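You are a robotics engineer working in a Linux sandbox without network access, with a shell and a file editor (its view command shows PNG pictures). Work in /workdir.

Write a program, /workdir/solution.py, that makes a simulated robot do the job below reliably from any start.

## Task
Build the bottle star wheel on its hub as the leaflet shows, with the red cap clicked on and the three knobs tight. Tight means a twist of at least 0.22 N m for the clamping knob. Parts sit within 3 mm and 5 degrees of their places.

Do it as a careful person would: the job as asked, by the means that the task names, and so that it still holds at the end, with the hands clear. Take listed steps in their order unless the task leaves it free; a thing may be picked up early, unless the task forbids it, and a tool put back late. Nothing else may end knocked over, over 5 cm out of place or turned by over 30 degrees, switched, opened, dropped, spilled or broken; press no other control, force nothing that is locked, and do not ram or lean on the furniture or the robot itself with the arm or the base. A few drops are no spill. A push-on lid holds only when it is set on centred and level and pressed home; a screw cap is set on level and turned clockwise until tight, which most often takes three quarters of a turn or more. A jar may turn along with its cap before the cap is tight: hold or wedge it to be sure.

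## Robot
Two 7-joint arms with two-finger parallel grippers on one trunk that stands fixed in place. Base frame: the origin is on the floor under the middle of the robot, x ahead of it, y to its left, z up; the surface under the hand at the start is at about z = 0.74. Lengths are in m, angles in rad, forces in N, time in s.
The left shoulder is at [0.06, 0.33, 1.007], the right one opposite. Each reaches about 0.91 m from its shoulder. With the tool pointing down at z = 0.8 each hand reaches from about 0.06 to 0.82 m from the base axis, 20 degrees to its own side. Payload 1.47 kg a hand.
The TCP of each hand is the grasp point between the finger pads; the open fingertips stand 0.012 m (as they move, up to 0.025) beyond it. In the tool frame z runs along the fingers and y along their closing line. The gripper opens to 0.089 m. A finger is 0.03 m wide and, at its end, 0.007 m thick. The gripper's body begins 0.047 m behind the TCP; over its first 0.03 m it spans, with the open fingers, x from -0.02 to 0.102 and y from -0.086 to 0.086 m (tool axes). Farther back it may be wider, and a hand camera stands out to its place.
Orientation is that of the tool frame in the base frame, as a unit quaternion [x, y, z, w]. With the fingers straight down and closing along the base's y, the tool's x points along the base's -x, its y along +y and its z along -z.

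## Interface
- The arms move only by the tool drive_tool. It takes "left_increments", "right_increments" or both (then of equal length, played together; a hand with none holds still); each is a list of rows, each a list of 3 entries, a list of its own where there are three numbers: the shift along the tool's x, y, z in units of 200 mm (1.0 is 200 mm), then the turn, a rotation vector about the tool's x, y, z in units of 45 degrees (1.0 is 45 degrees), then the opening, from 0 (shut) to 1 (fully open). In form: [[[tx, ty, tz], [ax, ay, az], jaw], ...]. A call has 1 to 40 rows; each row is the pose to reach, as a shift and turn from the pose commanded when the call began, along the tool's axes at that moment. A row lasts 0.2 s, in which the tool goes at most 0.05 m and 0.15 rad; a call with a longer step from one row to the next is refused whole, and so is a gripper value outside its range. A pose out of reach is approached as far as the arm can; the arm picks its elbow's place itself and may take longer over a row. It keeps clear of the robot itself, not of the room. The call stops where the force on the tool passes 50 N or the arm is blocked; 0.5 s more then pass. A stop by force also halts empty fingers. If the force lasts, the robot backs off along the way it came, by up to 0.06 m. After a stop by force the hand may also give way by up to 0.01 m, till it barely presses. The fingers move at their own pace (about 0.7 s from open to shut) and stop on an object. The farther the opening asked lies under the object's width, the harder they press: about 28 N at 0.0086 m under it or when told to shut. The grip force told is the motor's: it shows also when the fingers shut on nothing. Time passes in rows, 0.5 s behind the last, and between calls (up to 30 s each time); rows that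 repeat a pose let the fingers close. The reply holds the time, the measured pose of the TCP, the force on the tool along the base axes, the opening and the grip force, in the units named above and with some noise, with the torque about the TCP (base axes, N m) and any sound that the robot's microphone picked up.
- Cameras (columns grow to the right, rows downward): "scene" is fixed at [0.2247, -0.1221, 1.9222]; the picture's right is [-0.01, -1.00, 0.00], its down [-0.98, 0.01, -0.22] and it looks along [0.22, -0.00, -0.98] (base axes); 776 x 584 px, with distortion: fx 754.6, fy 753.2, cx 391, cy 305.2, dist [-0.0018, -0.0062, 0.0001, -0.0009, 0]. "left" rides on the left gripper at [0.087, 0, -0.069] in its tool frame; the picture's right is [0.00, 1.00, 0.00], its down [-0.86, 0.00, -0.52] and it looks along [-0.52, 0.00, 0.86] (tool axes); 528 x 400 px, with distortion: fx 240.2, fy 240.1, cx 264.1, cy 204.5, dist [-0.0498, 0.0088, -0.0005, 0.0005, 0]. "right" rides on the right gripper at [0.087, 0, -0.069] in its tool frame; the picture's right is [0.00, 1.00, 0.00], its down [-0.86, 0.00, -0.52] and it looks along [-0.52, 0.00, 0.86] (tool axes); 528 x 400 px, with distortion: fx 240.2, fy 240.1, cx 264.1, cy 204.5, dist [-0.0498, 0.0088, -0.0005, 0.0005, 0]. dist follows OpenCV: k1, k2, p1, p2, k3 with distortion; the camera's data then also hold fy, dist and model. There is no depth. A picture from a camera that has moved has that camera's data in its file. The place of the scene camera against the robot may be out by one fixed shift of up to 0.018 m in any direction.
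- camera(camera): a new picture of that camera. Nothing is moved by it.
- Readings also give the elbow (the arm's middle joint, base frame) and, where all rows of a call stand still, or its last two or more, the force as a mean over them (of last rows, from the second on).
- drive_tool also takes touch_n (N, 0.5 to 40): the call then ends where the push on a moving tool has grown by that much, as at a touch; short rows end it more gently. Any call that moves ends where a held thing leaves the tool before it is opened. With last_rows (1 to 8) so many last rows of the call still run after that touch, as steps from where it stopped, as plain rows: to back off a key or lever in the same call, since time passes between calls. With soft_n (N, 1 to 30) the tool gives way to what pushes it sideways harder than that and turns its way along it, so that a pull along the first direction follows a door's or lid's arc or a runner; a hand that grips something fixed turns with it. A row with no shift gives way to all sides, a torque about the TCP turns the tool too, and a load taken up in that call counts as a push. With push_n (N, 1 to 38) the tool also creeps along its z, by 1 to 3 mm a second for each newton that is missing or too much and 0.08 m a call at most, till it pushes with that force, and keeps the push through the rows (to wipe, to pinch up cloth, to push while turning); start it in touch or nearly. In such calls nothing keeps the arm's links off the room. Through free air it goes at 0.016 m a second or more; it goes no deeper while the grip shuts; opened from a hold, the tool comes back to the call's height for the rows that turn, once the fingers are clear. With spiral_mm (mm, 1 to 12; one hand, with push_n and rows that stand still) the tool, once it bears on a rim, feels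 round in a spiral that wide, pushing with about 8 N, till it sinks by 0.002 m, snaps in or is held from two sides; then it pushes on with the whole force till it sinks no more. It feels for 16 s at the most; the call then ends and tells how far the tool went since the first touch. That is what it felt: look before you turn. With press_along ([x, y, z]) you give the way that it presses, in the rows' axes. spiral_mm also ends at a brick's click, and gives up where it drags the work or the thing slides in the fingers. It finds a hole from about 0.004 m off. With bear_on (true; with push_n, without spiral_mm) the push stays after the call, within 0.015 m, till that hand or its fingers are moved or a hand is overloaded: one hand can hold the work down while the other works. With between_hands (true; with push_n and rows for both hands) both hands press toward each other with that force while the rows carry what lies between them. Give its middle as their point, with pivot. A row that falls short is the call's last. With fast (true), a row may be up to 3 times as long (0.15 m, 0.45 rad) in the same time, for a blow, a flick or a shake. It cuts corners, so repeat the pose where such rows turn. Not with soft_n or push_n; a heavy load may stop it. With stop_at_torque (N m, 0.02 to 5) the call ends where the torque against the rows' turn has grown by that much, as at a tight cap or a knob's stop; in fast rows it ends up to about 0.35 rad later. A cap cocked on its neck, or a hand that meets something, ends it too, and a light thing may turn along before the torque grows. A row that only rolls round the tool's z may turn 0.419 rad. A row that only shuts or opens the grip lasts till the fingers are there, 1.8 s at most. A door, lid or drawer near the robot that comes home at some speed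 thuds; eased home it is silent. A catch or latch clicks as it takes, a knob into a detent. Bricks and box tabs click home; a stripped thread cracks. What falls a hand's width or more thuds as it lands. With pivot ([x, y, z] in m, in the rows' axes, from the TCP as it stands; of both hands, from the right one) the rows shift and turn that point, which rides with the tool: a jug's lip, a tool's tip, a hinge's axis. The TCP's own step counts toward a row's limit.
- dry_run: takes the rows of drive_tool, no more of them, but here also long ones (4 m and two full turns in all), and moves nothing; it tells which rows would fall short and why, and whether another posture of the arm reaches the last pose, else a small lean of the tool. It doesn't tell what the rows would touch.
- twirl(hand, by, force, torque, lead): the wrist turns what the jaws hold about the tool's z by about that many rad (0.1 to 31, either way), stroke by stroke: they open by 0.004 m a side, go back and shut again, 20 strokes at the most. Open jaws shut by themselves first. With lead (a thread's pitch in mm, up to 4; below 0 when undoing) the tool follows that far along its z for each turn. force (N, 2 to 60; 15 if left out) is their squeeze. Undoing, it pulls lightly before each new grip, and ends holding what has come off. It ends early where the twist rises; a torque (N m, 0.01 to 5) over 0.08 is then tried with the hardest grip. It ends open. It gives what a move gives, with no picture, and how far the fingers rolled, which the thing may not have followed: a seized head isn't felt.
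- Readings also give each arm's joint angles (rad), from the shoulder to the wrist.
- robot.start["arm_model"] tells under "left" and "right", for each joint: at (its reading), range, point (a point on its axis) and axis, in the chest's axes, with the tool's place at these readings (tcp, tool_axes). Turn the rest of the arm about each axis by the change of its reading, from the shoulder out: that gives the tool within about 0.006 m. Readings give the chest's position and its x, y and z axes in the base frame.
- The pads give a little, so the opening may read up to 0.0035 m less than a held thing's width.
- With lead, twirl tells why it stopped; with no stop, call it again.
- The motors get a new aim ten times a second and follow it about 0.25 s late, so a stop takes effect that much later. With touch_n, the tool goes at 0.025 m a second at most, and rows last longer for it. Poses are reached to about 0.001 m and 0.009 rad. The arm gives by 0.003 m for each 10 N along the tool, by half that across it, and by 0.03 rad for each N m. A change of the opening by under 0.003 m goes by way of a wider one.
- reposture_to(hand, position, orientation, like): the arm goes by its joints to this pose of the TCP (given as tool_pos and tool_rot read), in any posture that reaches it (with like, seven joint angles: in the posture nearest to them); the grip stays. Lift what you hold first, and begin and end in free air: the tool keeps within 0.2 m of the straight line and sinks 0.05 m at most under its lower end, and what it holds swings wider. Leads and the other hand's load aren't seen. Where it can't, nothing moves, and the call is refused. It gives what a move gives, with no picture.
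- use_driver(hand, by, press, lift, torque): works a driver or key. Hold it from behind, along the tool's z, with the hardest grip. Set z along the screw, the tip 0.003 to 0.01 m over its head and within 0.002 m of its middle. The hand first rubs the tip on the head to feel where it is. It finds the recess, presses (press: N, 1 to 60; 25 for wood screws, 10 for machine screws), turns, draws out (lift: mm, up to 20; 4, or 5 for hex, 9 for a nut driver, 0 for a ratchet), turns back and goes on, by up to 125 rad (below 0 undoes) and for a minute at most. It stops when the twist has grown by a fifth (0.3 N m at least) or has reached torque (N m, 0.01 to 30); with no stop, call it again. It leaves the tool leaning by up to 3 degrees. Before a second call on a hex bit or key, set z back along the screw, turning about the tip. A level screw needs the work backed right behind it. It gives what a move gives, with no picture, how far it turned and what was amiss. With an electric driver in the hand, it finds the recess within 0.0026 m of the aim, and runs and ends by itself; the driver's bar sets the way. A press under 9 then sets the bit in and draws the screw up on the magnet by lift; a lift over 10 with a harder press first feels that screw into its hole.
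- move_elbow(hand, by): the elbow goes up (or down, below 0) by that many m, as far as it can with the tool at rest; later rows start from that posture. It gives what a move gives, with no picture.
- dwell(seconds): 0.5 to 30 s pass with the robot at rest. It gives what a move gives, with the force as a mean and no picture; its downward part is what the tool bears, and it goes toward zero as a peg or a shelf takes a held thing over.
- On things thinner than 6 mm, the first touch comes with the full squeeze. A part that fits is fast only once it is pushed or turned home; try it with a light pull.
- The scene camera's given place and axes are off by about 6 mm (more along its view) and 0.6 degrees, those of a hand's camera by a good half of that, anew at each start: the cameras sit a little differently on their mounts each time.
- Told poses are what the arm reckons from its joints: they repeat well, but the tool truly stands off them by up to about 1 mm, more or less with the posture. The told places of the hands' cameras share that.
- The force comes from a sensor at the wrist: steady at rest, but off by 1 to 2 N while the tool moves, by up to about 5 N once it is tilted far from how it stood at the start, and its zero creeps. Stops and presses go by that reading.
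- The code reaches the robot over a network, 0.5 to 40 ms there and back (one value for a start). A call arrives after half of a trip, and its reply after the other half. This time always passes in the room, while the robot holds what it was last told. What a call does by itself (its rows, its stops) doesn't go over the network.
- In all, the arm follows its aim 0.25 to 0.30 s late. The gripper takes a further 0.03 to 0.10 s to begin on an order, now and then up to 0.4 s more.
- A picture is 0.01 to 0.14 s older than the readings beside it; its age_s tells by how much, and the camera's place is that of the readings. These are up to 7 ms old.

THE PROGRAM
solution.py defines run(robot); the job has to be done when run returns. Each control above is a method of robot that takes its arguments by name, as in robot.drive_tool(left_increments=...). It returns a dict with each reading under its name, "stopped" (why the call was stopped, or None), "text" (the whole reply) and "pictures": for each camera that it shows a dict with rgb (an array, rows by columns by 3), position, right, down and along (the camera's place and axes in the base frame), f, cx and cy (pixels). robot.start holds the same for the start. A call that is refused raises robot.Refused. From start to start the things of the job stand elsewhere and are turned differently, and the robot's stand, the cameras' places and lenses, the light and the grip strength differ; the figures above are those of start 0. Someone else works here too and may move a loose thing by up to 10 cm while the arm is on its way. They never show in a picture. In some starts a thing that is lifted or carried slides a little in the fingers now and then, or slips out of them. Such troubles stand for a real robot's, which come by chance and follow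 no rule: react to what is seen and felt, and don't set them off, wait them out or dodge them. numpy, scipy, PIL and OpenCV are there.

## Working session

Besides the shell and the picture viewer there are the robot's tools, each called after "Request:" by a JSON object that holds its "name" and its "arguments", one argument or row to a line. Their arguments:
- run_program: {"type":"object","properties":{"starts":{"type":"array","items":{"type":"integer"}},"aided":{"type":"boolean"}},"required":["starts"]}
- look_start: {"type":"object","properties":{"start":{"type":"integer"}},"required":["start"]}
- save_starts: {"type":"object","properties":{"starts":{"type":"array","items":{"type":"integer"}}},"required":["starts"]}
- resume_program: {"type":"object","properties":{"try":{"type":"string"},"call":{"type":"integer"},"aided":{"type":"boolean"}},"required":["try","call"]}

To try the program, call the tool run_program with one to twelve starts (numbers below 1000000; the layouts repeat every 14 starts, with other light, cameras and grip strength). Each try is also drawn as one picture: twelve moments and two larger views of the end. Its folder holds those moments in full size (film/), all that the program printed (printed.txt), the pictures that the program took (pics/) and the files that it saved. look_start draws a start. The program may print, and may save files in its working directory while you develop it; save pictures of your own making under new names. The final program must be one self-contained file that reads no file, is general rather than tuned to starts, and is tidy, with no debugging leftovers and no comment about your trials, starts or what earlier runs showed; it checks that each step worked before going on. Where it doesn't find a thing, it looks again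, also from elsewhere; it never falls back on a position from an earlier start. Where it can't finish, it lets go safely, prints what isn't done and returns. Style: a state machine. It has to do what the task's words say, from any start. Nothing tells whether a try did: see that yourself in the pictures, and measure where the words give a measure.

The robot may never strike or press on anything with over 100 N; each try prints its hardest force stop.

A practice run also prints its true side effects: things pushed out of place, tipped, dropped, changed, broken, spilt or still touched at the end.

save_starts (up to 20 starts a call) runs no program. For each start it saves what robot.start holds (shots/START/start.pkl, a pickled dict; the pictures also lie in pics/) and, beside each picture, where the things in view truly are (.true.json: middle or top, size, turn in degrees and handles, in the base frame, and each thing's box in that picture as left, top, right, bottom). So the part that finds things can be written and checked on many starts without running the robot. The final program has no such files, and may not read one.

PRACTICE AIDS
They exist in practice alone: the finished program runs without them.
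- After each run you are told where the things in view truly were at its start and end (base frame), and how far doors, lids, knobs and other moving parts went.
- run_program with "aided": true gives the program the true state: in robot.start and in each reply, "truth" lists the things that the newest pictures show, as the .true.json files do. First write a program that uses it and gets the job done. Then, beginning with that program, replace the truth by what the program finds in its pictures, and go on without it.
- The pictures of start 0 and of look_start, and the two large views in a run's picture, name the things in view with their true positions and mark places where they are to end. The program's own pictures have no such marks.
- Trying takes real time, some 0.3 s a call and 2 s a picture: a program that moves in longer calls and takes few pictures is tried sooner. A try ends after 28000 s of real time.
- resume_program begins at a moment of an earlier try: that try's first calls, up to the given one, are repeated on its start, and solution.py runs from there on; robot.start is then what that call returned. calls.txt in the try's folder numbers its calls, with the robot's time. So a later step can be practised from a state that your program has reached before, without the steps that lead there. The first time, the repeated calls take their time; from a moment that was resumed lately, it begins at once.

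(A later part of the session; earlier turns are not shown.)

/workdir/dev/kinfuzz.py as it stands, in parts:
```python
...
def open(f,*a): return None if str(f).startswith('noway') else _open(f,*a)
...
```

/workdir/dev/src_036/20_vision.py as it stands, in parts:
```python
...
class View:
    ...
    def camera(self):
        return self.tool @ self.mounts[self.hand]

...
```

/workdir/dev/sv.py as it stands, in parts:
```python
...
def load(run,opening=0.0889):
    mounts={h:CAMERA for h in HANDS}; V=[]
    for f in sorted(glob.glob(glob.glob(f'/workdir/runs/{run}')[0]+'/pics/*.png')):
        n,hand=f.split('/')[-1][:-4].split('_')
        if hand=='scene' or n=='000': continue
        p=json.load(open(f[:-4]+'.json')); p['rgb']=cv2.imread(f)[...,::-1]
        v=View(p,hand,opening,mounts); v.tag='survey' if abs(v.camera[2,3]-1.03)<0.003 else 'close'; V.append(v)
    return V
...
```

Request:
{"name": "run_program", "arguments": {
  "starts": [109,142,147,148,150,152,153]
}}

```text
start 109: the program ran to its end; ended at 1544 s after 704 calls; force stops 0; side effects: none; picture: runs/036_start109/film.png
truly, at the start (base frame, m): star plate middle [0.483, 0.165, 0.764], turned -4.0 degrees; star plate middle [0.503, -0.281, 0.762], turned 102.0 degrees; pocket pad middle [0.338, 0.392, 0.775], turned 98.0 degrees; pocket pad middle [0.223, 0.206, 0.775], turned -175.0 degrees; pocket pad middle [0.432, 0.017, 0.775], turned -27.0 degrees; pocket pad middle [0.26, 0.414, 0.775], turned 177.0 degrees; pocket pad middle [0.34, 0.169, 0.775], turned -50.0 degrees; pocket pad middle [0.466, 0.375, 0.775], turned -10.0 degrees; spacer middle [0.26, 0.051, 0.763], turned 9.0 degrees; brass washer middle [0.28, -0.017, 0.759], turned -90.0 degrees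; spacer middle [0.229, 0.28, 0.755], turned 133.0 degrees; brass washer middle [0.28, -0.07, 0.759], turned -90.0 degrees; spacer middle [0.239, -0.181, 0.755], turned -120.0 degrees; brass washer middle [0.28, -0.123, 0.759], turned -90.0 degrees; clamp disc middle [0.406, -0.558, 0.75], turned -98.0 degrees; clamping knob middle [0.336, 0.116, 0.76], turned 171.0 degrees
truly, at the end (base frame, m): star plate middle [0.48, -0.099, 0.823], turned -30.0 degrees; star plate middle [0.48, -0.1, 0.781], turned 90.0 degrees; pocket pad middle [0.479, -0.169, 0.81], turned -91.0 degrees; pocket pad middle [0.419, -0.134, 0.81], turned -150.0 degrees; pocket pad middle [0.541, -0.065, 0.81], turned 30.0 degrees; pocket pad middle [0.54, -0.135, 0.81], turned -30.0 degrees; pocket pad middle [0.48, -0.029, 0.81], turned 90.0 degrees; pocket pad middle [0.42, -0.064, 0.81], turned 150.0 degrees; brass washer middle [0.459, -0.136, 0.836], turned -89.0 degrees; brass washer middle [0.459, -0.063, 0.836], turned -124.0 degrees; clamp disc middle [0.48, -0.1, 0.839], turned -90.0 degrees; clamping knob middle [0.522, -0.1, 0.858], turned -151.0 degrees; clamping knob middle [0.459, -0.136, 0.858], turned -157.0 degrees; shaft cap middle [0.48, -0.1, 0.86], turned -17.0 degrees; screw cap box middle [0.305, -1.095, 0.758], turned -3.0 degrees
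The star wheel is built.

start 142: the program ran to its end; ended at 1469 s after 637 calls; force stops 0; side effects: none; picture: runs/036_start142/film.png
truly, at the start (base frame, m): star plate middle [0.575, 0.22, 0.764], turned -82.0 degrees; star plate middle [0.577, -0.254, 0.762], turned 175.0 degrees; pocket pad middle [0.519, 0.428, 0.775], turned -29.0 degrees; pocket pad middle [0.394, 0.126, 0.775], turned -5.0 degrees; pocket pad middle [0.521, 0.042, 0.775], turned 18.0 degrees; pocket pad middle [0.465, 0.286, 0.751], turned 52.0 degrees; pocket pad middle [0.421, 0.457, 0.775], turned 107.0 degrees; pocket pad middle [0.415, 0.082, 0.775], turned -113.0 degrees; spacer middle [0.385, 0.203, 0.755], turned 87.0 degrees; brass washer middle [0.33, 0.033, 0.759], turned -90.0 degrees; spacer middle [0.295, 0.155, 0.755], turned -125.0 degrees; brass washer middle [0.33, -0.02, 0.759], turned -90.0 degrees; spacer middle [0.415, -0.265, 0.755], turned 146.0 degrees; brass washer middle [0.33, -0.073, 0.759], turned -90.0 degrees; clamp disc middle [0.517, -0.571, 0.75], turned -28.0 degrees; clamping knob middle [0.406, -0.051, 0.76], turned -68.0 degrees
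truly, at the end (base frame, m): star plate middle [0.53, -0.05, 0.823], turned -90.0 degrees; star plate middle [0.53, -0.05, 0.781], turned -150.0 degrees; pocket pad middle [0.469, -0.086, 0.81], turned -150.0 degrees; pocket pad middle [0.469, -0.015, 0.81], turned 150.0 degrees; pocket pad middle [0.529, 0.02, 0.81], turned 91.0 degrees; pocket pad middle [0.59, -0.085, 0.81], turned -30.0 degrees; pocket pad middle [0.529, -0.12, 0.81], turned -91.0 degrees; pocket pad middle [0.59, -0.015, 0.81], turned 30.0 degrees; brass washer middle [0.509, -0.087, 0.836], turned -97.0 degrees; brass washer middle [0.509, -0.013, 0.836], turned -63.0 degrees; brass washer middle [0.572, -0.05, 0.836], turned -92.0 degrees; clamp disc middle [0.53, -0.05, 0.839], turned -30.0 degrees; clamping knob middle [0.509, -0.014, 0.858], turned -94.0 degrees; clamping knob middle [0.572, -0.05, 0.858], turned 29.0 degrees; clamping knob middle [0.509, -0.086, 0.858], turned -158.0 degrees; shaft cap middle [0.53, -0.05, 0.858], turned 122.0 degrees
The star wheel is built.

start 147: the program ran to its end; ended at 1727 s after 738 calls; force stops 0; side effects: none; picture: runs/036_start147/film.png
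truly, at the start (base frame, m): star plate middle [0.575, 0.22, 0.764], turned -82.0 degrees; star plate middle [0.565, -0.415, 0.759], turned 67.0 degrees; pocket pad middle [0.537, 0.389, 0.775], turned -28.0 degrees; pocket pad middle [0.392, 0.13, 0.775], turned 118.0 degrees; pocket pad middle [0.285, 0.015, 0.775], turned 42.0 degrees; pocket pad middle [0.394, 0.186, 0.775], turned 146.0 degrees; pocket pad middle [0.375, 0.201, 0.755], turned -180.0 degrees; pocket pad middle [0.367, 0.455, 0.775], turned 115.0 degrees; spacer middle [0.287, 0.246, 0.755], turned -170.0 degrees; brass washer middle [0.33, 0.033, 0.759], turned -90.0 degrees; spacer middle [0.437, -0.029, 0.755], turned -56.0 degrees; brass washer middle [0.33, -0.02, 0.759], turned -90.0 degrees; spacer middle [0.471, 0.071, 0.755], turned 128.0 degrees; brass washer middle [0.33, -0.073, 0.759], turned -90.0 degrees; clamp disc middle [0.453, -0.408, 0.75], turned -68.0 degrees; clamping knob middle [0.667, -0.092, 0.756], turned -107.0 degrees
truly, at the end (base frame, m): star plate middle [0.53, -0.05, 0.781], turned -90.0 degrees; star plate middle [0.53, -0.05, 0.823], turned 90.0 degrees; pocket pad middle [0.469, -0.085, 0.81], turned -150.0 degrees; pocket pad middle [0.591, -0.015, 0.81], turned 30.0 degrees; pocket pad middle [0.53, 0.02, 0.81], turned 90.0 degrees; pocket pad middle [0.47, -0.014, 0.81], turned 150.0 degrees; pocket pad middle [0.591, -0.085, 0.81], turned -30.0 degrees; pocket pad middle [0.529, -0.12, 0.81], turned -90.0 degrees; brass washer middle [0.509, -0.086, 0.836], turned -91.0 degrees; brass washer middle [0.509, -0.013, 0.836], turned -59.0 degrees; brass washer middle [0.572, -0.05, 0.836], turned -121.0 degrees; clamp disc middle [0.53, -0.05,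 0.839], turned -90.0 degrees; clamping knob middle [0.509, -0.086, 0.858], turned 25.0 degrees; clamping knob middle [0.572, -0.05, 0.858], turned -89.0 degrees; clamping knob middle [0.509, -0.014, 0.858], turned -93.0 degrees; shaft cap middle [0.53, -0.05, 0.858], turned -61.0 degrees
Setback: the pad is not where it was.
Setback: the red cap is not where it was.
Setback: the red cap is not where it was.
The star wheel is built.

start 148: the program ran to its end; ended at 1454 s after 641 calls; force stops 0; side effects: none; picture: runs/036_start148/film.png
truly, at the start (base frame, m): star plate middle [0.625, 0.22, 0.764], turned -82.0 degrees; star plate middle [0.518, -0.33, 0.759], turned 3.0 degrees; pocket pad middle [0.454, 0.038, 0.775], turned 32.0 degrees; pocket pad middle [0.456, 0.482, 0.775], turned -112.0 degrees; pocket pad middle [0.512, 0.466, 0.775], turned -147.0 degrees; pocket pad middle [0.673, 0.42, 0.775], turned 118.0 degrees; pocket pad middle [0.344, 0.231, 0.775], turned -113.0 degrees; pocket pad middle [0.355, 0.497, 0.775], turned -173.0 degrees; spacer middle [0.444, -0.029, 0.755], turned 88.0 degrees; brass washer middle [0.38, 0.033, 0.759], turned -90.0 degrees; spacer middle [0.33, 0.311, 0.755], turned 9.0 degrees; brass washer middle [0.38, -0.02, 0.759], turned -90.0 degrees; spacer middle [0.558, 0.062, 0.755], turned 154.0 degrees; brass washer middle [0.38, -0.073, 0.759], turned -90.0 degrees; clamp disc middle [0.535, -0.451, 0.75], turned -73.0 degrees; clamping knob middle [0.619, 0.04, 0.76], turned -140.0 degrees
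truly, at the end (base frame, m): star plate middle [0.58, -0.05, 0.781], turned -90.0 degrees; star plate middle [0.58, -0.049, 0.823], turned -30.0 degrees; pocket pad middle [0.641, -0.014, 0.81], turned 30.0 degrees; pocket pad middle [0.58, -0.119, 0.81], turned -90.0 degrees; pocket pad middle [0.52, -0.084, 0.81], turned -149.0 degrees; pocket pad middle [0.52, -0.014, 0.81], turned 150.0 degrees; pocket pad middle [0.58, 0.021, 0.81], turned 90.0 degrees; pocket pad middle [0.641, -0.084, 0.81], turned -30.0 degrees; brass washer middle [0.559, -0.086, 0.836], turned -101.0 degrees; brass washer middle [0.558, -0.013, 0.836], turned -72.0 degrees; brass washer middle [0.622, -0.049, 0.836], turned -126.0 degrees; clamp disc middle [0.58, -0.049, 0.839], turned -90.0 degrees; clamping knob middle [0.559, -0.013, 0.858], turned -154.0 degrees; clamping knob middle [0.559, -0.086, 0.858], turned -97.0 degrees; clamping knob middle [0.622, -0.05, 0.858], turned -148.0 degrees; shaft cap middle [0.58, -0.05, 0.858], turned 166.0 degrees
The star wheel is built.

start 150: the program ran to its end; ended at 1664 s after 772 calls; force stops 0; side effects: none; picture: runs/036_start150/film.png
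truly, at the start (base frame, m): star plate middle [0.581, 0.309, 0.76], turned 107.0 degrees; star plate middle [0.565, -0.403, 0.76], turned -16.0 degrees; pocket pad middle [0.395, 0.32, 0.779], turned -91.0 degrees; pocket pad middle [0.46, 0.484, 0.775], turned -134.0 degrees; pocket pad middle [0.54, 0.136, 0.775], turned 79.0 degrees; pocket pad middle [0.358, 0.487, 0.775], turned 178.0 degrees; pocket pad middle [0.406, 0.136, 0.775], turned 167.0 degrees; pocket pad middle [0.284, 0.488, 0.775], turned 3.0 degrees; spacer middle [0.48, 0.127, 0.755], turned 87.0 degrees; brass washer middle [0.33, 0.033, 0.759], turned -90.0 degrees; spacer middle [0.54, 0.06, 0.755], turned -4.0 degrees; brass washer middle [0.33, -0.02, 0.759], turned -90.0 degrees; spacer middle [0.523, -0.181, 0.755], turned 108.0 degrees; brass washer middle [0.33, -0.073, 0.759], turned -90.0 degrees; clamp disc middle [0.44, -0.387, 0.75], turned -97.0 degrees; clamping knob middle [0.43, 0.13, 0.756], turned -168.0 degrees
truly, at the end (base frame, m): star plate middle [0.53, -0.05, 0.823], turned 30.0 degrees; star plate middle [0.53, -0.05, 0.781], turned 30.0 degrees; pocket pad middle [0.47, -0.015, 0.81], turned 150.0 degrees; pocket pad middle [0.47, -0.085, 0.81], turned -150.0 degrees; pocket pad middle [0.591, -0.015, 0.81], turned 30.0 degrees; pocket pad middle [0.531, -0.12, 0.81], turned -89.0 degrees; pocket pad middle [0.531, 0.02, 0.81], turned 90.0 degrees; pocket pad middle [0.591, -0.085, 0.81], turned -30.0 degrees; clamp disc middle [0.53, -0.05, 0.839], turned -90.0 degrees; clamping knob middle [0.509, -0.086, 0.858], turned -155.0 degrees; screw cap box middle [0.355, -1.045, 0.758], turned -3.0 degrees; capsule box middle [0.48, -1.04, 0.76], turned 4.0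 degrees
The star wheel is built.

start 152: the program ran to its end; ended at 1696 s after 749 calls; force stops 0; side effects: none; picture: runs/036_start152/film.png
truly, at the start (base frame, m): star plate middle [0.675, 0.12, 0.764], turned -82.0 degrees; star plate middle [0.68, -0.531, 0.757], turned 143.0 degrees; pocket pad middle [0.728, 0.273, 0.775], turned -11.0 degrees; pocket pad middle [0.512, -0.07, 0.775], turned 75.0 degrees; pocket pad middle [0.502, -0.131, 0.775], turned 149.0 degrees; pocket pad middle [0.424, 0.333, 0.775], turned -62.0 degrees; pocket pad middle [0.499, 0.002, 0.775], turned -160.0 degrees; pocket pad middle [0.758, -0.093, 0.775], turned 68.0 degrees; spacer middle [0.663, 0.276, 0.755], turned 90.0 degrees; brass washer middle [0.43, -0.067, 0.759], turned -90.0 degrees; spacer middle [0.477, -0.023, 0.749], turned -87.0 degrees; brass washer middle [0.43, -0.12, 0.759], turned -90.0 degrees; spacer middle [0.655, 0.33, 0.755], turned 45.0 degrees; brass washer middle [0.43, -0.173, 0.759], turned -90.0 degrees; clamp disc middle [0.49, -0.584, 0.75], turned 71.0 degrees; clamping knob middle [0.506, 0.096, 0.76], turned -96.0 degrees
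truly, at the end (base frame, m): star plate middle [0.63, -0.15, 0.781], turned -30.0 degrees; star plate middle [0.63, -0.149, 0.823], turned 150.0 degrees; pocket pad middle [0.63, -0.22, 0.81], turned -90.0 degrees; pocket pad middle [0.69, -0.115, 0.81], turned 31.0 degrees; pocket pad middle [0.569, -0.114, 0.81], turned 150.0 degrees; pocket pad middle [0.691, -0.184, 0.81], turned -30.0 degrees; pocket pad middle [0.569, -0.185, 0.81], turned -150.0 degrees; pocket pad middle [0.63, -0.08, 0.81], turned 90.0 degrees; spacer middle [0.609, -0.113, 0.802], turned 75.0 degrees; brass washer middle [0.61, -0.186, 0.836], turned -91.0 degrees; brass washer middle [0.609, -0.113, 0.836], turned -79.0 degrees; brass washer middle [0.672, -0.15, 0.836], turned -89.0 degrees; clamp disc middle [0.63, -0.149, 0.839], turned 90.0 degrees; clamping knob middle [0.609, -0.113, 0.858], turned -156.0 degrees; clamping knob middle [0.609, -0.186, 0.858], turned -39.0 degrees; clamping knob middle [0.672, -0.15, 0.858], turned 150.0 degrees
The star wheel is built.

start 153: the program ran to its end; ended at 1763 s after 791 calls; force stops 0; side effects: none; picture: runs/036_start153/film.png
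truly, at the start (base frame, m): star plate middle [0.625, 0.07, 0.764], turned -82.0 degrees; star plate middle [0.536, -0.608, 0.75], turned -148.0 degrees; pocket pad middle [0.391, 0.329, 0.775], turned 66.0 degrees; pocket pad middle [0.458, -0.02, 0.775], turned 26.0 degrees; pocket pad middle [0.598, 0.231, 0.775], turned 10.0 degrees; pocket pad middle [0.468, 0.043, 0.775], turned 43.0 degrees; pocket pad middle [0.324, 0.14, 0.75], turned -21.0 degrees; pocket pad middle [0.523, 0.364, 0.775], turned -41.0 degrees; spacer middle [0.414, 0.129, 0.759], turned -97.0 degrees; brass washer middle [0.38, -0.117, 0.759], turned -90.0 degrees; spacer middle [0.685, -0.221, 0.755], turned -114.0 degrees; brass washer middle [0.38, -0.17, 0.759], turned -90.0 degrees; spacer middle [0.61, -0.322, 0.755], turned 42.0 degrees; brass washer middle [0.38, -0.223, 0.759], turned -90.0 degrees; clamp disc middle [0.446, -0.556, 0.75], turned -66.0 degrees; clamping knob middle [0.537, -0.378, 0.76], turned 14.0 degrees
truly, at the end (base frame, m): star plate middle [0.58, -0.199, 0.781], turned -90.0 degrees; star plate middle [0.58, -0.199, 0.823], turned -90.0 degrees; pocket pad middle [0.579, -0.269, 0.81], turned -90.0 degrees; pocket pad middle [0.52, -0.164, 0.81], turned 150.0 degrees; pocket pad middle [0.58, -0.129, 0.81], turned 89.0 degrees; pocket pad middle [0.52, -0.234, 0.81], turned -150.0 degrees; pocket pad middle [0.641, -0.234, 0.81], turned -29.0 degrees; brass washer middle [0.559, -0.236, 0.836], turned -90.0 degrees; brass washer middle [0.559, -0.163, 0.836], turned -132.0 degrees; brass washer middle [0.622, -0.2, 0.836], turned -94.0 degrees; clamp disc middle [0.58, -0.199, 0.839], turned -90.0 degrees; clamping knob middle [0.559, -0.236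, 0.858], turned -36.0 degrees; clamping knob middle [0.622, -0.2, 0.858], turned -32.0 degrees; clamping knob middle [0.559, -0.163, 0.858], turned 28.0 degrees; shaft cap middle [0.58, -0.2, 0.858], turned -134.0 degrees
Setback: the spacer slipped out of the fingers.
Setback: the left arm did not arrive: stopped in row 14 (left hand): the held thing left the tool; the commanded pose is now the measured one.
The star wheel is built.
```

```bash
cd /workdir; python3 - <<'EOF'
import glob,cv2,numpy as np,json
run='runs/036_start109'
ps=sorted(glob.glob(run+'/pics/*.png'), key=lambda p:int(p.split('/')[-1].split('_')[0]))
print(len(ps),ps[-3:])
cams=[l.split()[0] for l in open(run+'/calls.txt') if 'camera' in l]; print(len(cams))
for p in ps[-42:]:
    im=cv2.imread(p); hsv=cv2.cvtColor(im,cv2.COLOR_BGR2HSV); m=(((hsv[...,0]<4)|(hsv[...,0]>172))&(hsv[...,1]>120)&(hsv[...,2]>60))
    j=json.load(open(p[:-4]+'.json')); print(p.split('/')[-1],m.sum(),np.round(j['position'],3),end=' | ')
EOF
grep -h "pushed\|TEXT.*snap\|CHECK red\|TEXT.*push" runs/032_start*/log.txt | cut -c1-250 | head -24
```

```text
182 ['runs/036_start109/pics/725_right.png', 'runs/036_start109/pics/730_right.png', 'runs/036_start109/pics/732_right.png']
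179
521_right.png 440 [ 0.468 -0.014  0.965] | 531_right.png 324 [ 0.468 -0.013  0.968] | 533_right.png 1081 [ 0.376 -0.51   0.883] | 535_right.png 1675 [ 0.41  -0.45   0.883] | 540_right.png 2523 [ 0.41  -0.448  0.869] | 543_right.png 2377 [ 0.556 -0.144  0.966] | 556_right.png 1955 [ 0.555 -0.143  0.978] | 558_right.png 0 [ 0.177 -0.167  0.894] | 560_right.png 0 [ 0.196 -0.099  0.894] | 565_right.png 0 [ 0.198 -0.097  0.88 ] | 567_right.png 4184 [ 0.44  -0.08   0.954] | 574_right.png 5961 [ 0.441 -0.08   0.935] | 578_right.png 3230 [ 0.441 -0.08   0.97 ] | 580_right.png 0 [ 0.17  -0.087  0.895] | 582_right.png 0 [ 0.205 -0.026  0.894] | 587_right.png 0 [ 0.204 -0.025  0.879] | 590_right.png 1922 [0.413 0.008 0.953] | 597_right.png 1707 [0.413 0.007 0.933] | 601_right.png 1801 [0.413 0.008 0.969] | 605_right.png 0 [0.234 0.084 0.894] | 607_right.png 0 [0.303 0.067 0.894] | 612_right.png 0 [0.302 0.07  0.877] | 614_right.png 4348 [ 0.491 -0.057  0.951] | 621_right.png 6289 [ 0.492 -0.057  0.931] | 625_right.png 3341 [ 0.492 -0.057  0.967] | 627_right.png 0 [0.267 0.082 0.908] | 630_right.png 291 [0.286 0.014 0.908] | 635_right.png 0 [0.29  0.015 0.895] | 637_right.png 2676 [ 0.434 -0.1    0.984] | 671_right.png 0 [0.238 0.062 0.909] | 673_right.png 0 [0.25  0.13  0.908] | 678_right.png 0 [0.252 0.13  0.895] | 681_right.png 980 [ 0.372 -0.064  0.982] | 706_right.png 0 [ 0.246 -0.161  0.928] | 708_right.png 0 [ 0.211 -0.221  0.928] | 713_right.png 0 [ 0.207 -0.219  0.914] | 715_right.png 0 [ 0.34  -0.196  0.896] | 721_right.png 0 [ 0.341 -0.196  0.911] | 723_right.png 0 [ 0.3   -0.164  0.91 ] | 725_right.png 0 [ 0.37  -0.163  0.91 ] | 730_right.png 0 [ 0.37  -0.163  0.896] | 732_right.png 2377 [ 0.414 -0.06   0.985] | 318 575    pushed [ 579.54 -123.92 860.51] F [-1.7 3. 16.5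] Tq [-0.02 0.09 -0.05] op 7.6 27.9 None
377 668    pushed [ 647.26 -161.28 860.83] F [-1.6 -1.4 16.3] Tq [-0.05 0.26 -0.01] op 7.6 28.1 None
464 812    pushed [ 581.16 -277.08 859.53] F [-2.8 -1.6 17.8] Tq [0.03 0.26 0.03] op 7.6 27.6 None
547 942     TEXT drive_tool ['heard: snap'] ['heard']
547 942    pushed [ 579.66 -199.68 878.73] F [-12.1 -2.8 24.8] Tq [-0.28 0.38 -0.05] op 29.6 27.4 None
552 947   CHECK red cap [ 0.36 -0.03 -0.8 -25.44 -17.85 -33.38] 0.762
556 957     TEXT drive_tool ['heard: snap'] ['heard']
556 957    pushed [ 580.91 -200.93 874.59] F [-10.3 -2.8 22.2] Tq [-0.13 0.3 -0.02] op 29.5 27.6 None
561 961   CHECK red cap [ 0.09 -0.17 -0.44 -29.53 -8.75 9.65] 0.621
457 762     TEXT drive_tool ['heard: snap'] ['heard']
457 762    pushed [529.79 -49.82 876.16] F [-8.1 -6.3 23.1] Tq [-0.13 0.27 0.06] op 30.0 27.9 None
462 767   CHECK red cap [ 0.22 0.4 -0.2 0.14 -5.57 -7.17] 0.762
340 579    pushed [480.52 -22.2 858.38] F [-2.1 -0.8 17.3] Tq [-0.06 0.23 -0.03] op 7.6 27.7 None
511 829     TEXT drive_tool ['heard: snap'] ['heard']
511 829    pushed [482.32 -99.4 874.98] F [-5.7 -4.7 23.8] Tq [-0.03 0.08 -0.03] op 29.7 27.2 None
516 834   CHECK red cap [ 0.24 -0.16 -0.31 -0.72 14.78 94.4 ] 0.618
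509 835     TEXT drive_tool ['heard: snap'] ['heard']
509 835    pushed [ 531.05 -150.03 874.92] F [-10.1 -4.2 24.9] Tq [-0.01 0.17 -0.03] op 29.6 27.6 None
514 840   CHECK red cap [ 0.14 0.05 0.07 -4.29 6.16 -39.05] 0.222
520 851   CHECK red cap [-0.28 0.34 -0.68 -3.51 -1.03 11.16] 0.843
592 955     TEXT drive_tool ['heard: snap'] ['heard']
592 955    pushed [ 530.49 -149.13 874.72] F [-12. -4.1 25.1] Tq [-0.07 0.16 0.02] op 29.9 27.7 None
597 960   CHECK red cap [ 0.2 -0.35 -0.94 -36.84 -14.51 -36.17] 0.769
407 680    pushed [ 532.88 -226.9 860.06] F [-1.7 -1.5 17.6] Tq [0.1 0.09 0. ] op 7.1 28.2 None
```

```bash
cd /workdir; awk '{print $1,$2,$4}' runs/036_start109/calls.txt | awk '$1>=505 && $1<=540' | tr '\n' ';'; echo; grep -B9 -A3 "CHECK red" runs/032_start543/log.txt | cut -c1-200; cat > /tmp/m.py <<'EOF'
import cv2,numpy as np
t=[]
for n in ('540','543','556','574','621'):
    im=cv2.imread(f'/workdir/runs/036_start109/pics/{n}_right.png'); t.append(cv2.resize(im[130:330,164:364],(300,300),interpolation=cv2.INTER_CUBIC))
cv2.imwrite('/workdir/view/m.png',np.hstack(t))
EOF
python3 /tmp/m.py
```

```text
505 826.5 drive_tool;506 826.5 camera;507 835.4 drive_tool;508 835.4 camera;509 836.9 drive_tool;510 836.9 camera;511 838.1 drive_tool;512 840.8 drive_tool;513 841.8 drive_tool;514 843.3 drive_tool;515 843.3 camera;516 846.9 drive_tool;517 846.9 camera;518 847.9 drive_tool;519 848.9 drive_tool;520 849.8 drive_tool;521 850.8 drive_tool;522 851.8 drive_tool;523 853.3 drive_tool;524 853.3 camera;525 854.4 drive_tool;526 855.6 drive_tool;527 857.0 drive_tool;528 857.0 camera;529 862.1 drive_tool;530 862.1 camera;531 863.6 drive_tool;532 863.6 camera;533 864.8 drive_tool;534 867.3 drive_tool;535 868.3 drive_tool;536 869.9 drive_tool;537 869.9 camera;538 873.0 drive_tool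;539 873.0 camera;540 874.0 drive_tool;
506 822   wheel [ 0.18 -0.09 0.05 -0.56 -1.61 7.19] 0.689
510 827   inserted [481.52 -99.7 881.08] F [ 0. -0.4 2.7] Tq [0.11 0. 0.01] op 29.7 27.9 None
510 827   short [ 0.55 0.02 1.37 -0.84 -4.86 -2.16]
510 827 == press_cap
511 829     TEXT drive_tool ['heard: snap'] ['heard']
511 829    pushed [482.32 -99.4 874.98] F [-5.7 -4.7 23.8] Tq [-0.03 0.08 -0.03] op 29.7 27.2 None
512 830 == release
515 834 == check
516 834   wheel [-0.05 0.03 -0.02 -2.08 -0.95 6.11] 0.718
516 834   CHECK red cap [ 0.24 -0.16 -0.31 -0.72 14.78 94.4 ] 0.618
516 834 == choose
516 834 PLAN right washer [ 279.8 -123. 757.6 -8.6 0. ] -> [ 522. -100. 839.5 0. 0. ] seat w 21.6 droop 0 tool [ 279.8 -123. 780. 0. 180. ] tilt -0.00363
516 834 == approach
```

View /workdir/view/m.png

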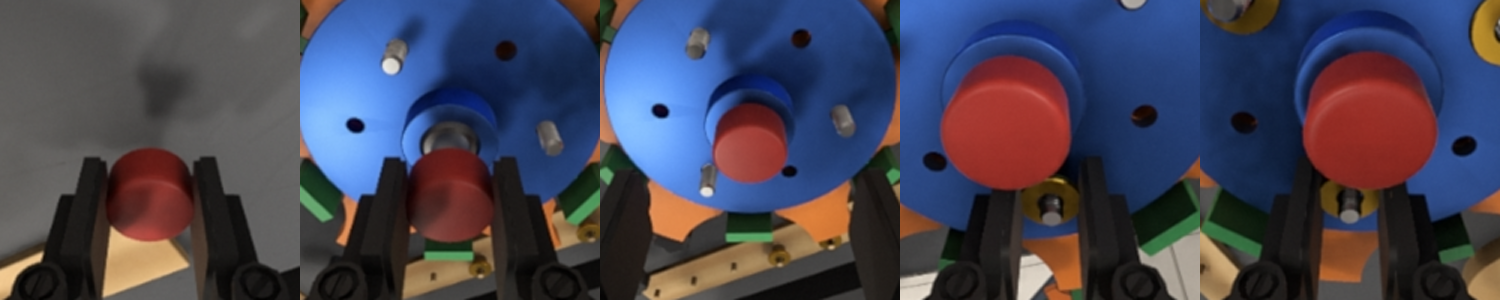

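```bash
cd /workdir; python3 - <<'EOF'
import glob
for run in ['runs/036_start109','runs/036_start142','runs/036_start148']:
    ps=sorted(int(p.split('/')[-1].split('_')[0]) for p in glob.glob(run+'/pics/*.png'))[3:]
    L=[l.split() for l in open(run+'/calls.txt')]; L=[l for l in L if l[0].isdigit()]
    cams=[int(l[0]) for l in L if 'camera' in l]
    if '109' in run:
        a,b=cams[ps.index(543)],cams[ps.index(556)]; print(a,b)
        print([(l[0],round(float(l[1])-float(k[1]),1)) for k,l in zip(L[a-1:b],L[a:b+1])])
EOF
awk '$1>=505 && $1<=517' runs/032_start543/calls.txt | tr '\n' ';'; grep -h -A1 "== press_cap" runs/0{25,27,32}_start*/log.txt | grep -c snap; grep -h "== press_cap" runs/0{25,27,32}_start*/log.txt | wc -l;  grep -h -B2 -A3 "== press_cap" runs/0{25,27,32}_start*/log.txt | grep "inserted\|pushed" | sed 's/Tq.*//' | awk '{printf "%s%s", $0, (NR%2?" | ":"\n")}' | cut -c1-170
```

```text
494 506
[('495', 1.0), ('496', 1.0), ('497', 0.9), ('498', 1.0), ('499', 1.0), ('500', 1.5), ('501', 2.2), ('502', 1.1), ('503', 1.0), ('504', 1.2), ('505', 1.4), ('506', 0.0), ('507', 8.9)]
505 822.1 s drive_tool;506 822.1 s camera;507 823.2 s drive_tool;508 824.1 s drive_tool;509 825.1 s drive_tool;510 826.6 s drive_tool;511 828.8 s drive_tool;512 829.9 s drive_tool;513 831.3 s drive_tool;514 832.5 s drive_tool;515 833.9 s drive_tool;516 833.9 s camera;517 839.2 s drive_tool;18
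20
496 852   inserted [ 530.61 -150.04 885.78] F [-0.7 0.4 -0.2]  | 497 854    pushed [ 531.91 -150.24 875.78] F [-9.4 -4.5 21.4] 
492 820   inserted [ 528.96 -249.87 881.17] F [ 0. -1.2 1.3]  | 493 822    pushed [ 531.06 -250.67 874.97] F [-9.7 -3.6 22.9] 
477 745   inserted [ 530.05 -150.09 880.37] F [-1. -0.3 -1.3]  | 478 747    pushed [ 532.05 -150.79 874.77] F [-9.2 -5.3 22.3] 
463 766   inserted [530.18 0.35 881.15] F [-0.5 -0.8 2.9]  | 464 768    pushed [530.98 0.35 878.15] F [-8.5 -7.2 23.8] 
477 784   inserted [ 479.88 -100.53 881.16] F [-0.1 -0.1 0. ]  | 478 786    pushed [ 479.68 -100.53 878.66] F [-10.7 -6. 23.9] 
596 979   inserted [ 629.64 -149.69 879.05] F [-0.1 -0.6 -0.1]  | 597 981    pushed [ 631.04 -148.49 874.35] F [-11.3 -2.9 25.5] 
514 856   inserted [ 580.98 -199.81 881.35] F [-1.4 -2. 2.6]  | 515 858    pushed [ 581.78 -198.61 873.85] F [-10.4 -2.9 25.2] 
464 786   inserted [529.87 -50.41 881.5 ] F [-1.8 2.9 1.5]  | 465 788    pushed [530.57 -50.61 876. ] F [-12.5 -4.8 23.9] 
527 854   inserted [ 529.05 -150.12 880.54] F [0.6 0. 2.5]  | 528 857    pushed [ 530.95 -150.02 875.14] F [-6.8 -3.3 22. ] 
439 749   inserted [579.81 0.33 881.16] F [ 0.1 -0.3 1.9]  | 440 751    pushed [581.01 0.23 876.46] F [-9. -7.6 24. ] 
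733 1192   inserted [ 580.22 -199.06 881.58] F [0.2 0.6 0.8]  | 734 1194    pushed [ 580.82 -197.36 874.38] F [-9.1 -1.6 23.9] 
478 820   inserted [580.21 -49.38 881.72] F [-0.7 1.3 1.5]  | 479 822    pushed [580.61 -49.68 873.12] F [-10.1 -4.8 22.5] 
510 851   inserted [530.73 -50.06 880.71] F [-0.7 0.3 0.8]  | 511 853    pushed [532.23 -50.76 873.71] F [-10.7 -6.7 25.4] 
546 940   inserted [ 579.76 -200.08 880.43] F [1.2 0.6 0.9]  | 547 942    pushed [ 579.66 -199.68 878.73] F [-12.1 -2.8 24.8] 
555 954   inserted [ 581.11 -201.33 880.69] F [-0.6 0.5 2.3]  | 556 957    pushed [ 580.91 -200.93 874.59] F [-10.3 -2.8 22.2] 
456 760   inserted [529.99 -50.02 881.06] F [ 0.3 -0.2 1.7]  | 457 762    pushed [529.79 -49.82 876.16] F [-8.1 -6.3 23.1] 
510 827   inserted [481.52 -99.7 881.08] F [ 0. -0.4 2.7]  | 511 829    pushed [482.32 -99.4 874.98] F [-5.7 -4.7 23.8] 
508 833   inserted [ 529.15 -150.43 881.12] F [-1.2 -0.3 2.4]  | 509 835    pushed [ 531.05 -150.03 874.92] F [-10.1 -4.2 24.9] 
591 953   inserted [ 531.09 -149.93 881.02] F [-0.1 -0.6 2.4]  | 592 955    pushed [ 530.49 -149.13 874.72] F [-12. -4.1 25.1] 
490 806   inserted [ 529.92 -149.4 881.06] F [ 0.1 -0.1 1. ]  | 491 808    pushed [ 531.32 -149.4 874.46] F [-5.1 7.6 23. ] 
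```

```bash
cd /workdir; for f in runs/0{25,27,32}_start*/log.txt; do if grep -q "== press_cap" $f && ! grep -A1 "== press_cap" $f | grep -q snap; then echo $f; grep -B4 -A9 "== press_cap" $f | cut -c1-190; fi; done; grep -h "CHECK red" runs/0{25,27,32}_start*/log.txt | awk '{print $0}' | sed 's/.*\[//' | awk '{printf "%s ", $3}'; cat > solution.py <<'EOF'
import numpy as np
def cap(r):
    return [(t.get('name'), t.get('middle')) for t in r.get('truth', []) if 'shaft cap' in str(t)] or [str(t)[:200] for t in r.get('truth', []) if 'cap' in str(t)]
def run(robot):
    s = robot.start
    print('start', s.get('heard'), s['right_tool_pos'], s['right_contact_force'], s['right_opening'], s.get('stopped'))
    print([l for l in s['text'].split('\n') if not l.startswith(('left_', 'right_', 'chest'))])
    print(cap(robot.camera(camera='right')))
    still = [[0, 0, 0], [0, 0, 0], 0]
    for n in (1, 35, 1):
        r = robot.drive_tool(right_increments=[still] * (3 if n == 1 else 10), push_n=n)
        print(n, r.get('heard'), r['right_tool_pos'], r['right_contact_force'], cap(robot.camera(camera='right')))
    r = robot.drive_tool(right_increments=[[[0, 0, -0.001 * k / 0.2], [0, 0, 0], 0] for k in range(1, 7)], touch_n=5)
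    print('pull', r['stopped'], r['right_tool_pos'], r['right_contact_force'], cap(robot.camera(camera='right')))
EOF
```

```text
runs/025_start74/log.txt
471 738   wheel [ 0.46 -0.19 0.48 0.97 3.66 0.93] 0.706
477 745     TEXT drive_tool ['heard: snap'] ['heard']
477 745   inserted [ 530.05 -150.09 880.37] F [-1. -0.3 -1.3] Tq [0.06 0.03 0. ] op 29.6 27.8 stopped in row 5 (right hand): the force on the tool changed by as much as was asked; the 
477 745   short [-1.07 0.31 -0.07 2.2 -2.66 -1.26]
477 745 == press_cap
478 747    pushed [ 532.05 -150.79 874.77] F [-9.2 -5.3 22.3] Tq [-0.1 0.32 0.03] op 29.6 28.4 None
479 748 == release
482 752 == check
483 752   wheel [ 0.4 -0.3 0.47 -0.61 3.21 0.34] 0.707
483 752   CHECK red cap [-0.34 0.18 -0.7 0.43 -7.91 59.94] 0.712
483 752 == choose
483 752 PLAN right washer [ 330.2 -172.9 758.2 -2.5 0. ] -> [ 572.3 -150. 839.5 -0. 0. ] seat w 21.6 droop 0 tool [ 330.2 -172.9 780.7 0. 180. ] tilt -0.00372
483 752 == approach
487 760   seen [-0.03 -0.19 0.33 13.19 11.61 -0.78] 0.597 [0.62]
runs/025_start82/log.txt
594 976   wheel [ 0.35 -0.24 0.3 0.53 1.74 0.62] 0.737
596 979     TEXT drive_tool ['heard: snap'] ['heard']
596 979   inserted [ 629.64 -149.69 879.05] F [-0.1 -0.6 -0.1] Tq [ 0.07 0.05 -0.01] op 29.7 27.9 stopped in row 5 (right hand): the force on the tool changed by as much as was asked; the 
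596 979   short [-0.24 0.56 -0.3 -1.4 -2.15 3.74]
596 979 == press_cap
597 981    pushed [ 631.04 -148.49 874.35] F [-11.3 -2.9 25.5] Tq [ 0.09 0.57 -0.02] op 29.7 28.4 None
598 982 == release
601 986 == check
602 986   wheel [ 0.32 -0.49 0.04 -0.3 1.26 0.3 ] 0.747
602 986   CHECK red cap [ -0.29 0.1 -0.11 -0.06 -3.48 -19.68] 0.726
602 986 == choose
602 986 PLAN right washer [ 429.4 -173.1 758.6 -1. 0. ] -> [ 671.5 -150. 839.5 0. 0. ] seat w 21.6 droop 0 tool [ 429.4 -173.1 781.1 -0. 180. ] tilt -0.000268
602 986 == approach
606 993   seen [ 0.22 -0.31 -0.26 9.27 10.83 17.43] 0.558 [0.6]
-0.74 -0.53 -0.7 -0.61 -0.76 -0.11 -0.7 -0.8 -0.24 -0.4 -0.09 -0.06 -0.57 -1.25 -0.8 -0.44 -0.2 -0.31 0.07 -0.68 -0.94 -0.4 
```

Request:
{"name": "resume_program", "arguments": {
  "try": "runs/036_start109",
  "call": 501,
  "aided": true
}}

```text
start 109: the program ran to its end; ended at 828 s after 9 calls; force stops 0; side effects: star cap is still touched; picture: runs/037_start109/film.png
truly, at the start (base frame, m): star plate middle [0.483, 0.165, 0.764], turned -4.0 degrees; star plate middle [0.503, -0.281, 0.762], turned 102.0 degrees; pocket pad middle [0.338, 0.392, 0.775], turned 98.0 degrees; pocket pad middle [0.223, 0.206, 0.775], turned -175.0 degrees; pocket pad middle [0.432, 0.017, 0.775], turned -27.0 degrees; pocket pad middle [0.26, 0.414, 0.775], turned 177.0 degrees; pocket pad middle [0.34, 0.169, 0.775], turned -50.0 degrees; pocket pad middle [0.466, 0.375, 0.775], turned -10.0 degrees; spacer middle [0.26, 0.051, 0.763], turned 9.0 degrees; brass washer middle [0.28, -0.017, 0.759], turned -90.0 degrees; spacer middle [0.229, 0.28, 0.755], turned 133.0 degrees; brass washer middle [0.28, -0.07, 0.759], turned -90.0 degrees; spacer middle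 [0.239, -0.181, 0.755], turned -120.0 degrees; brass washer middle [0.28, -0.123, 0.759], turned -90.0 degrees; clamp disc middle [0.406, -0.558, 0.75], turned -98.0 degrees; clamping knob middle [0.336, 0.116, 0.76], turned 171.0 degrees
truly, at the end (base frame, m): star plate middle [0.48, -0.1, 0.823], turned -30.0 degrees; star plate middle [0.48, -0.1, 0.781], turned 90.0 degrees; pocket pad middle [0.479, -0.17, 0.81], turned -92.0 degrees; pocket pad middle [0.419, -0.134, 0.81], turned -149.0 degrees; pocket pad middle [0.541, -0.065, 0.81], turned 30.0 degrees; pocket pad middle [0.541, -0.135, 0.81], turned -29.0 degrees; pocket pad middle [0.48, -0.03, 0.81], turned 90.0 degrees; pocket pad middle [0.42, -0.064, 0.81], turned 151.0 degrees; spacer middle [0.522, -0.1, 0.802], turned 14.0 degrees; brass washer middle [0.28, -0.017, 0.759], turned -90.0 degrees; spacer middle [0.459, -0.136, 0.802], turned 107.0 degrees; brass washer middle [0.28, -0.07, 0.759], turned -90.0 degrees; spacer middle [0.459, -0.063, 0.802], turned -136.0 degrees; brass washer middle [0.28, -0.123, 0.759], turned -90.0 degrees; clamp disc middle [0.48, -0.1, 0.839], turned -90.0 degrees; clamping knob middle [0.336, 0.116, 0.76], turned 171.0 degrees
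start snap [0.4807, -0.1002, 0.8741] [-8.3, -6.8, 25.1] 0.0296 None
['clock: 821.8', "right joints allow a turn about the tool's z of: [1.92, -4.887]", 'heard: snap']
[]
1 pop [0.4801, -0.1001, 0.8754] [2.1, -0.1, 0.8] []
35 snap [0.4807, -0.1, 0.8741] [-11.3, -10.4, 34.9] []
1 pop [0.4804, -0.1001, 0.8753] [1.7, -0.7, 0.6] []
pull None [0.4804, -0.1001, 0.8793] [2.9, -0.5, -1.6] []
```

```bash
cd /workdir; grep -h -o "heard: [a-z ,]*" runs/0*/log.txt | sort | uniq -c; grep -l "heard: pop" runs/0*/log.txt; cat > solution.py <<'EOF'
def run(robot):
    def go(tag, rows, **k):
        r = robot.drive_tool(right_increments=rows, **k)
        print(tag, r.get('heard'), r['right_tool_pos'], r['right_contact_force'], r['right_opening'], (r['stopped'] or '')[:40])
    z = lambda d, jaw: [[0, 0, d / 0.2], [0, 0, 0], jaw]
    go('open', [z(0, 0.45)])
    go('up', [z(-0.008 * k, 0.45) for k in (1, 2, 3, 3)])
    go('shut', [z(0, 0)])
    go('down', [z(0.002 * k, 0) for k in range(1, 14)], touch_n=4)
    go('push', [z(0, 0)] * 8, push_n=25)
    go('up', [z(-0.008 * k, 0) for k in (1, 2, 3, 3)])
    go('down', [z(0.002 * k, 0) for k in range(1, 20)], touch_n=4)
    go('up', [z(-0.008 * k, 0) for k in (1, 2, 3, 3)])
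    go('open', [z(0, 1)])
    print([t for t in robot.camera(camera='right').get('truth', []) if 'cap' in str(t)])
EOF
```

```text
      1 heard: pop
     39 heard: snap
     13 heard: thud
      1 heard: thud, thud
runs/017_start20/log.txt
```

Request:
{"name": "resume_program", "arguments": {
  "try": "runs/036_start109",
  "call": 501,
  "aided": true
}}

```text
start 109: the program ran to its end; ended at 835 s after 10 calls; force stops 0; side effects: none; picture: runs/038_start109/film.png
truly, at the start (base frame, m): star plate middle [0.483, 0.165, 0.764], turned -4.0 degrees; star plate middle [0.503, -0.281, 0.762], turned 102.0 degrees; pocket pad middle [0.338, 0.392, 0.775], turned 98.0 degrees; pocket pad middle [0.223, 0.206, 0.775], turned -175.0 degrees; pocket pad middle [0.432, 0.017, 0.775], turned -27.0 degrees; pocket pad middle [0.26, 0.414, 0.775], turned 177.0 degrees; pocket pad middle [0.34, 0.169, 0.775], turned -50.0 degrees; pocket pad middle [0.466, 0.375, 0.775], turned -10.0 degrees; spacer middle [0.26, 0.051, 0.763], turned 9.0 degrees; brass washer middle [0.28, -0.017, 0.759], turned -90.0 degrees; spacer middle [0.229, 0.28, 0.755], turned 133.0 degrees; brass washer middle [0.28, -0.07, 0.759], turned -90.0 degrees; spacer middle [0.239, -0.181, 0.755], turned -120.0 degrees; brass washer middle [0.28, -0.123, 0.759], turned -90.0 degrees; clamp disc middle [0.406, -0.558, 0.75], turned -98.0 degrees; clamping knob middle [0.336, 0.116, 0.76], turned 171.0 degrees
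truly, at the end (base frame, m): star plate middle [0.48, -0.099, 0.823], turned -30.0 degrees; star plate middle [0.48, -0.1, 0.781], turned 90.0 degrees; pocket pad middle [0.479, -0.169, 0.81], turned -92.0 degrees; pocket pad middle [0.419, -0.134, 0.81], turned -149.0 degrees; pocket pad middle [0.541, -0.065, 0.81], turned 30.0 degrees; pocket pad middle [0.54, -0.135, 0.81], turned -29.0 degrees; pocket pad middle [0.48, -0.029, 0.81], turned 90.0 degrees; pocket pad middle [0.419, -0.064, 0.81], turned 151.0 degrees; brass washer middle [0.28, -0.017, 0.759], turned -90.0 degrees; brass washer middle [0.28, -0.07, 0.759], turned -90.0 degrees; brass washer middle [0.28, -0.123, 0.759], turned -90.0 degrees; clamp disc middle [0.48, -0.1, 0.839], turned -90.0 degrees; clamping knob middle [0.336, 0.116, 0.76], turned 171.0 degrees; clamping knob middle [0.371, 0.04, 0.76], turned -104.0 degrees; clamping knob middle [0.259, -0.249, 0.768], turned -119.0 degrees; shaft cap middle [0.48, -0.1, 0.86], turned -21.0 degrees
open None [0.4811, -0.0998, 0.8737] [-0.3, 0.5, 0.0] 0.0404 
up None [0.4795, -0.0995, 0.8861] [-0.6, 0.7, 0.1] 0.0404 
shut None [0.4794, -0.0996, 0.8861] [-0.6, 0.4, 0.3] 0.0296 
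down None [0.4794, -0.0996, 0.8861] [-0.4, 0.4, 0.2] 0.0296 stopped in row 3 (right hand): the force
push None [0.4795, -0.0994, 0.886] [-9.8, -5.5, 23.1] 0.0296 
up pop [0.4795, -0.0998, 0.8995] [-0.5, 0.9, -0.3] 0.0296 
down None [0.4798, -0.0999, 0.8873] [-0.5, 0.8, 0.9] 0.0296 stopped in row 8 (right hand): the force
up None [0.4794, -0.0997, 0.9109] [-0.4, 0.5, -0.6] 0.0296 
open None [0.4794, -0.0997, 0.9109] [-0.3, 0.4, -0.3] 0.0888 
[{'name': 'shaft cap', 'centre': [0.48, -0.1, 0.86], 'size': [0.03, 0.03, 0.016], 'yaw': -21.0, 'tilt': 0, 'foot_top_z': [0.852, 0.868]}]
```

Request:
{"name": "resume_program", "arguments": {
  "try": "runs/036_start109",
  "call": 502,
  "aided": true
}}

```text
start 109: the program ran to its end; ended at 837 s after 10 calls; force stops 0; side effects: none; picture: runs/039_start109/film.png
truly, at the start (base frame, m): star plate middle [0.483, 0.165, 0.764], turned -4.0 degrees; star plate middle [0.503, -0.281, 0.762], turned 102.0 degrees; pocket pad middle [0.338, 0.392, 0.775], turned 98.0 degrees; pocket pad middle [0.223, 0.206, 0.775], turned -175.0 degrees; pocket pad middle [0.432, 0.017, 0.775], turned -27.0 degrees; pocket pad middle [0.26, 0.414, 0.775], turned 177.0 degrees; pocket pad middle [0.34, 0.169, 0.775], turned -50.0 degrees; pocket pad middle [0.466, 0.375, 0.775], turned -10.0 degrees; spacer middle [0.26, 0.051, 0.763], turned 9.0 degrees; brass washer middle [0.28, -0.017, 0.759], turned -90.0 degrees; spacer middle [0.229, 0.28, 0.755], turned 133.0 degrees; brass washer middle [0.28, -0.07, 0.759], turned -90.0 degrees; spacer middle [0.239, -0.181, 0.755], turned -120.0 degrees; brass washer middle [0.28, -0.123, 0.759], turned -90.0 degrees; clamp disc middle [0.406, -0.558, 0.75],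 turned -98.0 degrees; clamping knob middle [0.336, 0.116, 0.76], turned 171.0 degrees
truly, at the end (base frame, m): star plate middle [0.48, -0.099, 0.823], turned -30.0 degrees; star plate middle [0.48, -0.1, 0.781], turned 90.0 degrees; pocket pad middle [0.479, -0.169, 0.81], turned -92.0 degrees; pocket pad middle [0.419, -0.134, 0.81], turned -149.0 degrees; pocket pad middle [0.541, -0.065, 0.81], turned 30.0 degrees; pocket pad middle [0.54, -0.135, 0.81], turned -29.0 degrees; pocket pad middle [0.48, -0.029, 0.81], turned 90.0 degrees; pocket pad middle [0.419, -0.064, 0.81], turned 151.0 degrees; brass washer middle [0.28, -0.017, 0.759], turned -90.0 degrees; brass washer middle [0.28, -0.07, 0.759], turned -90.0 degrees; brass washer middle [0.28, -0.123, 0.759], turned -90.0 degrees; clamp disc middle [0.48, -0.1, 0.839], turned -90.0 degrees; clamping knob middle [0.336, 0.116, 0.76], turned 171.0 degrees; clamping knob middle [0.371, 0.04, 0.76], turned -104.0 degrees; clamping knob middle [0.259, -0.249, 0.768], turned -119.0 degrees; shaft cap middle [0.48, -0.1, 0.858], turned -17.0 degrees
open None [0.4787, -0.0995, 0.874] [-0.5, 1.1, -0.2] 0.0404 
up None [0.4797, -0.0998, 0.8982] [-0.2, 0.6, -0.1] 0.0404 
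shut None [0.4797, -0.0997, 0.8982] [-0.2, 0.6, -0.2] 0.0 
down None [0.48, -0.0993, 0.8921] [-0.6, 0.4, 1.2] 0.0 stopped in row 6 (right hand): the force
push snap [0.4799, -0.0992, 0.8906] [-9.1, -4.9, 24.3] 0.0 
up None [0.4792, -0.0998, 0.9034] [-0.4, 0.5, 0.1] 0.0 
down None [0.4796, -0.1002, 0.8909] [-0.4, 0.5, 0.1] 0.0 stopped in row 9 (right hand): the force
up None [0.4794, -0.1002, 0.9147] [-0.6, 0.7, 0.2] 0.0 
open None [0.4794, -0.1002, 0.9147] [-0.5, 0.6, 0.0] 0.0888 
[{'name': 'shaft cap', 'centre': [0.48, -0.1, 0.858], 'size': [0.03, 0.03, 0.016], 'yaw': -17.0, 'tilt': 0, 'foot_top_z': [0.85, 0.866]}]
```

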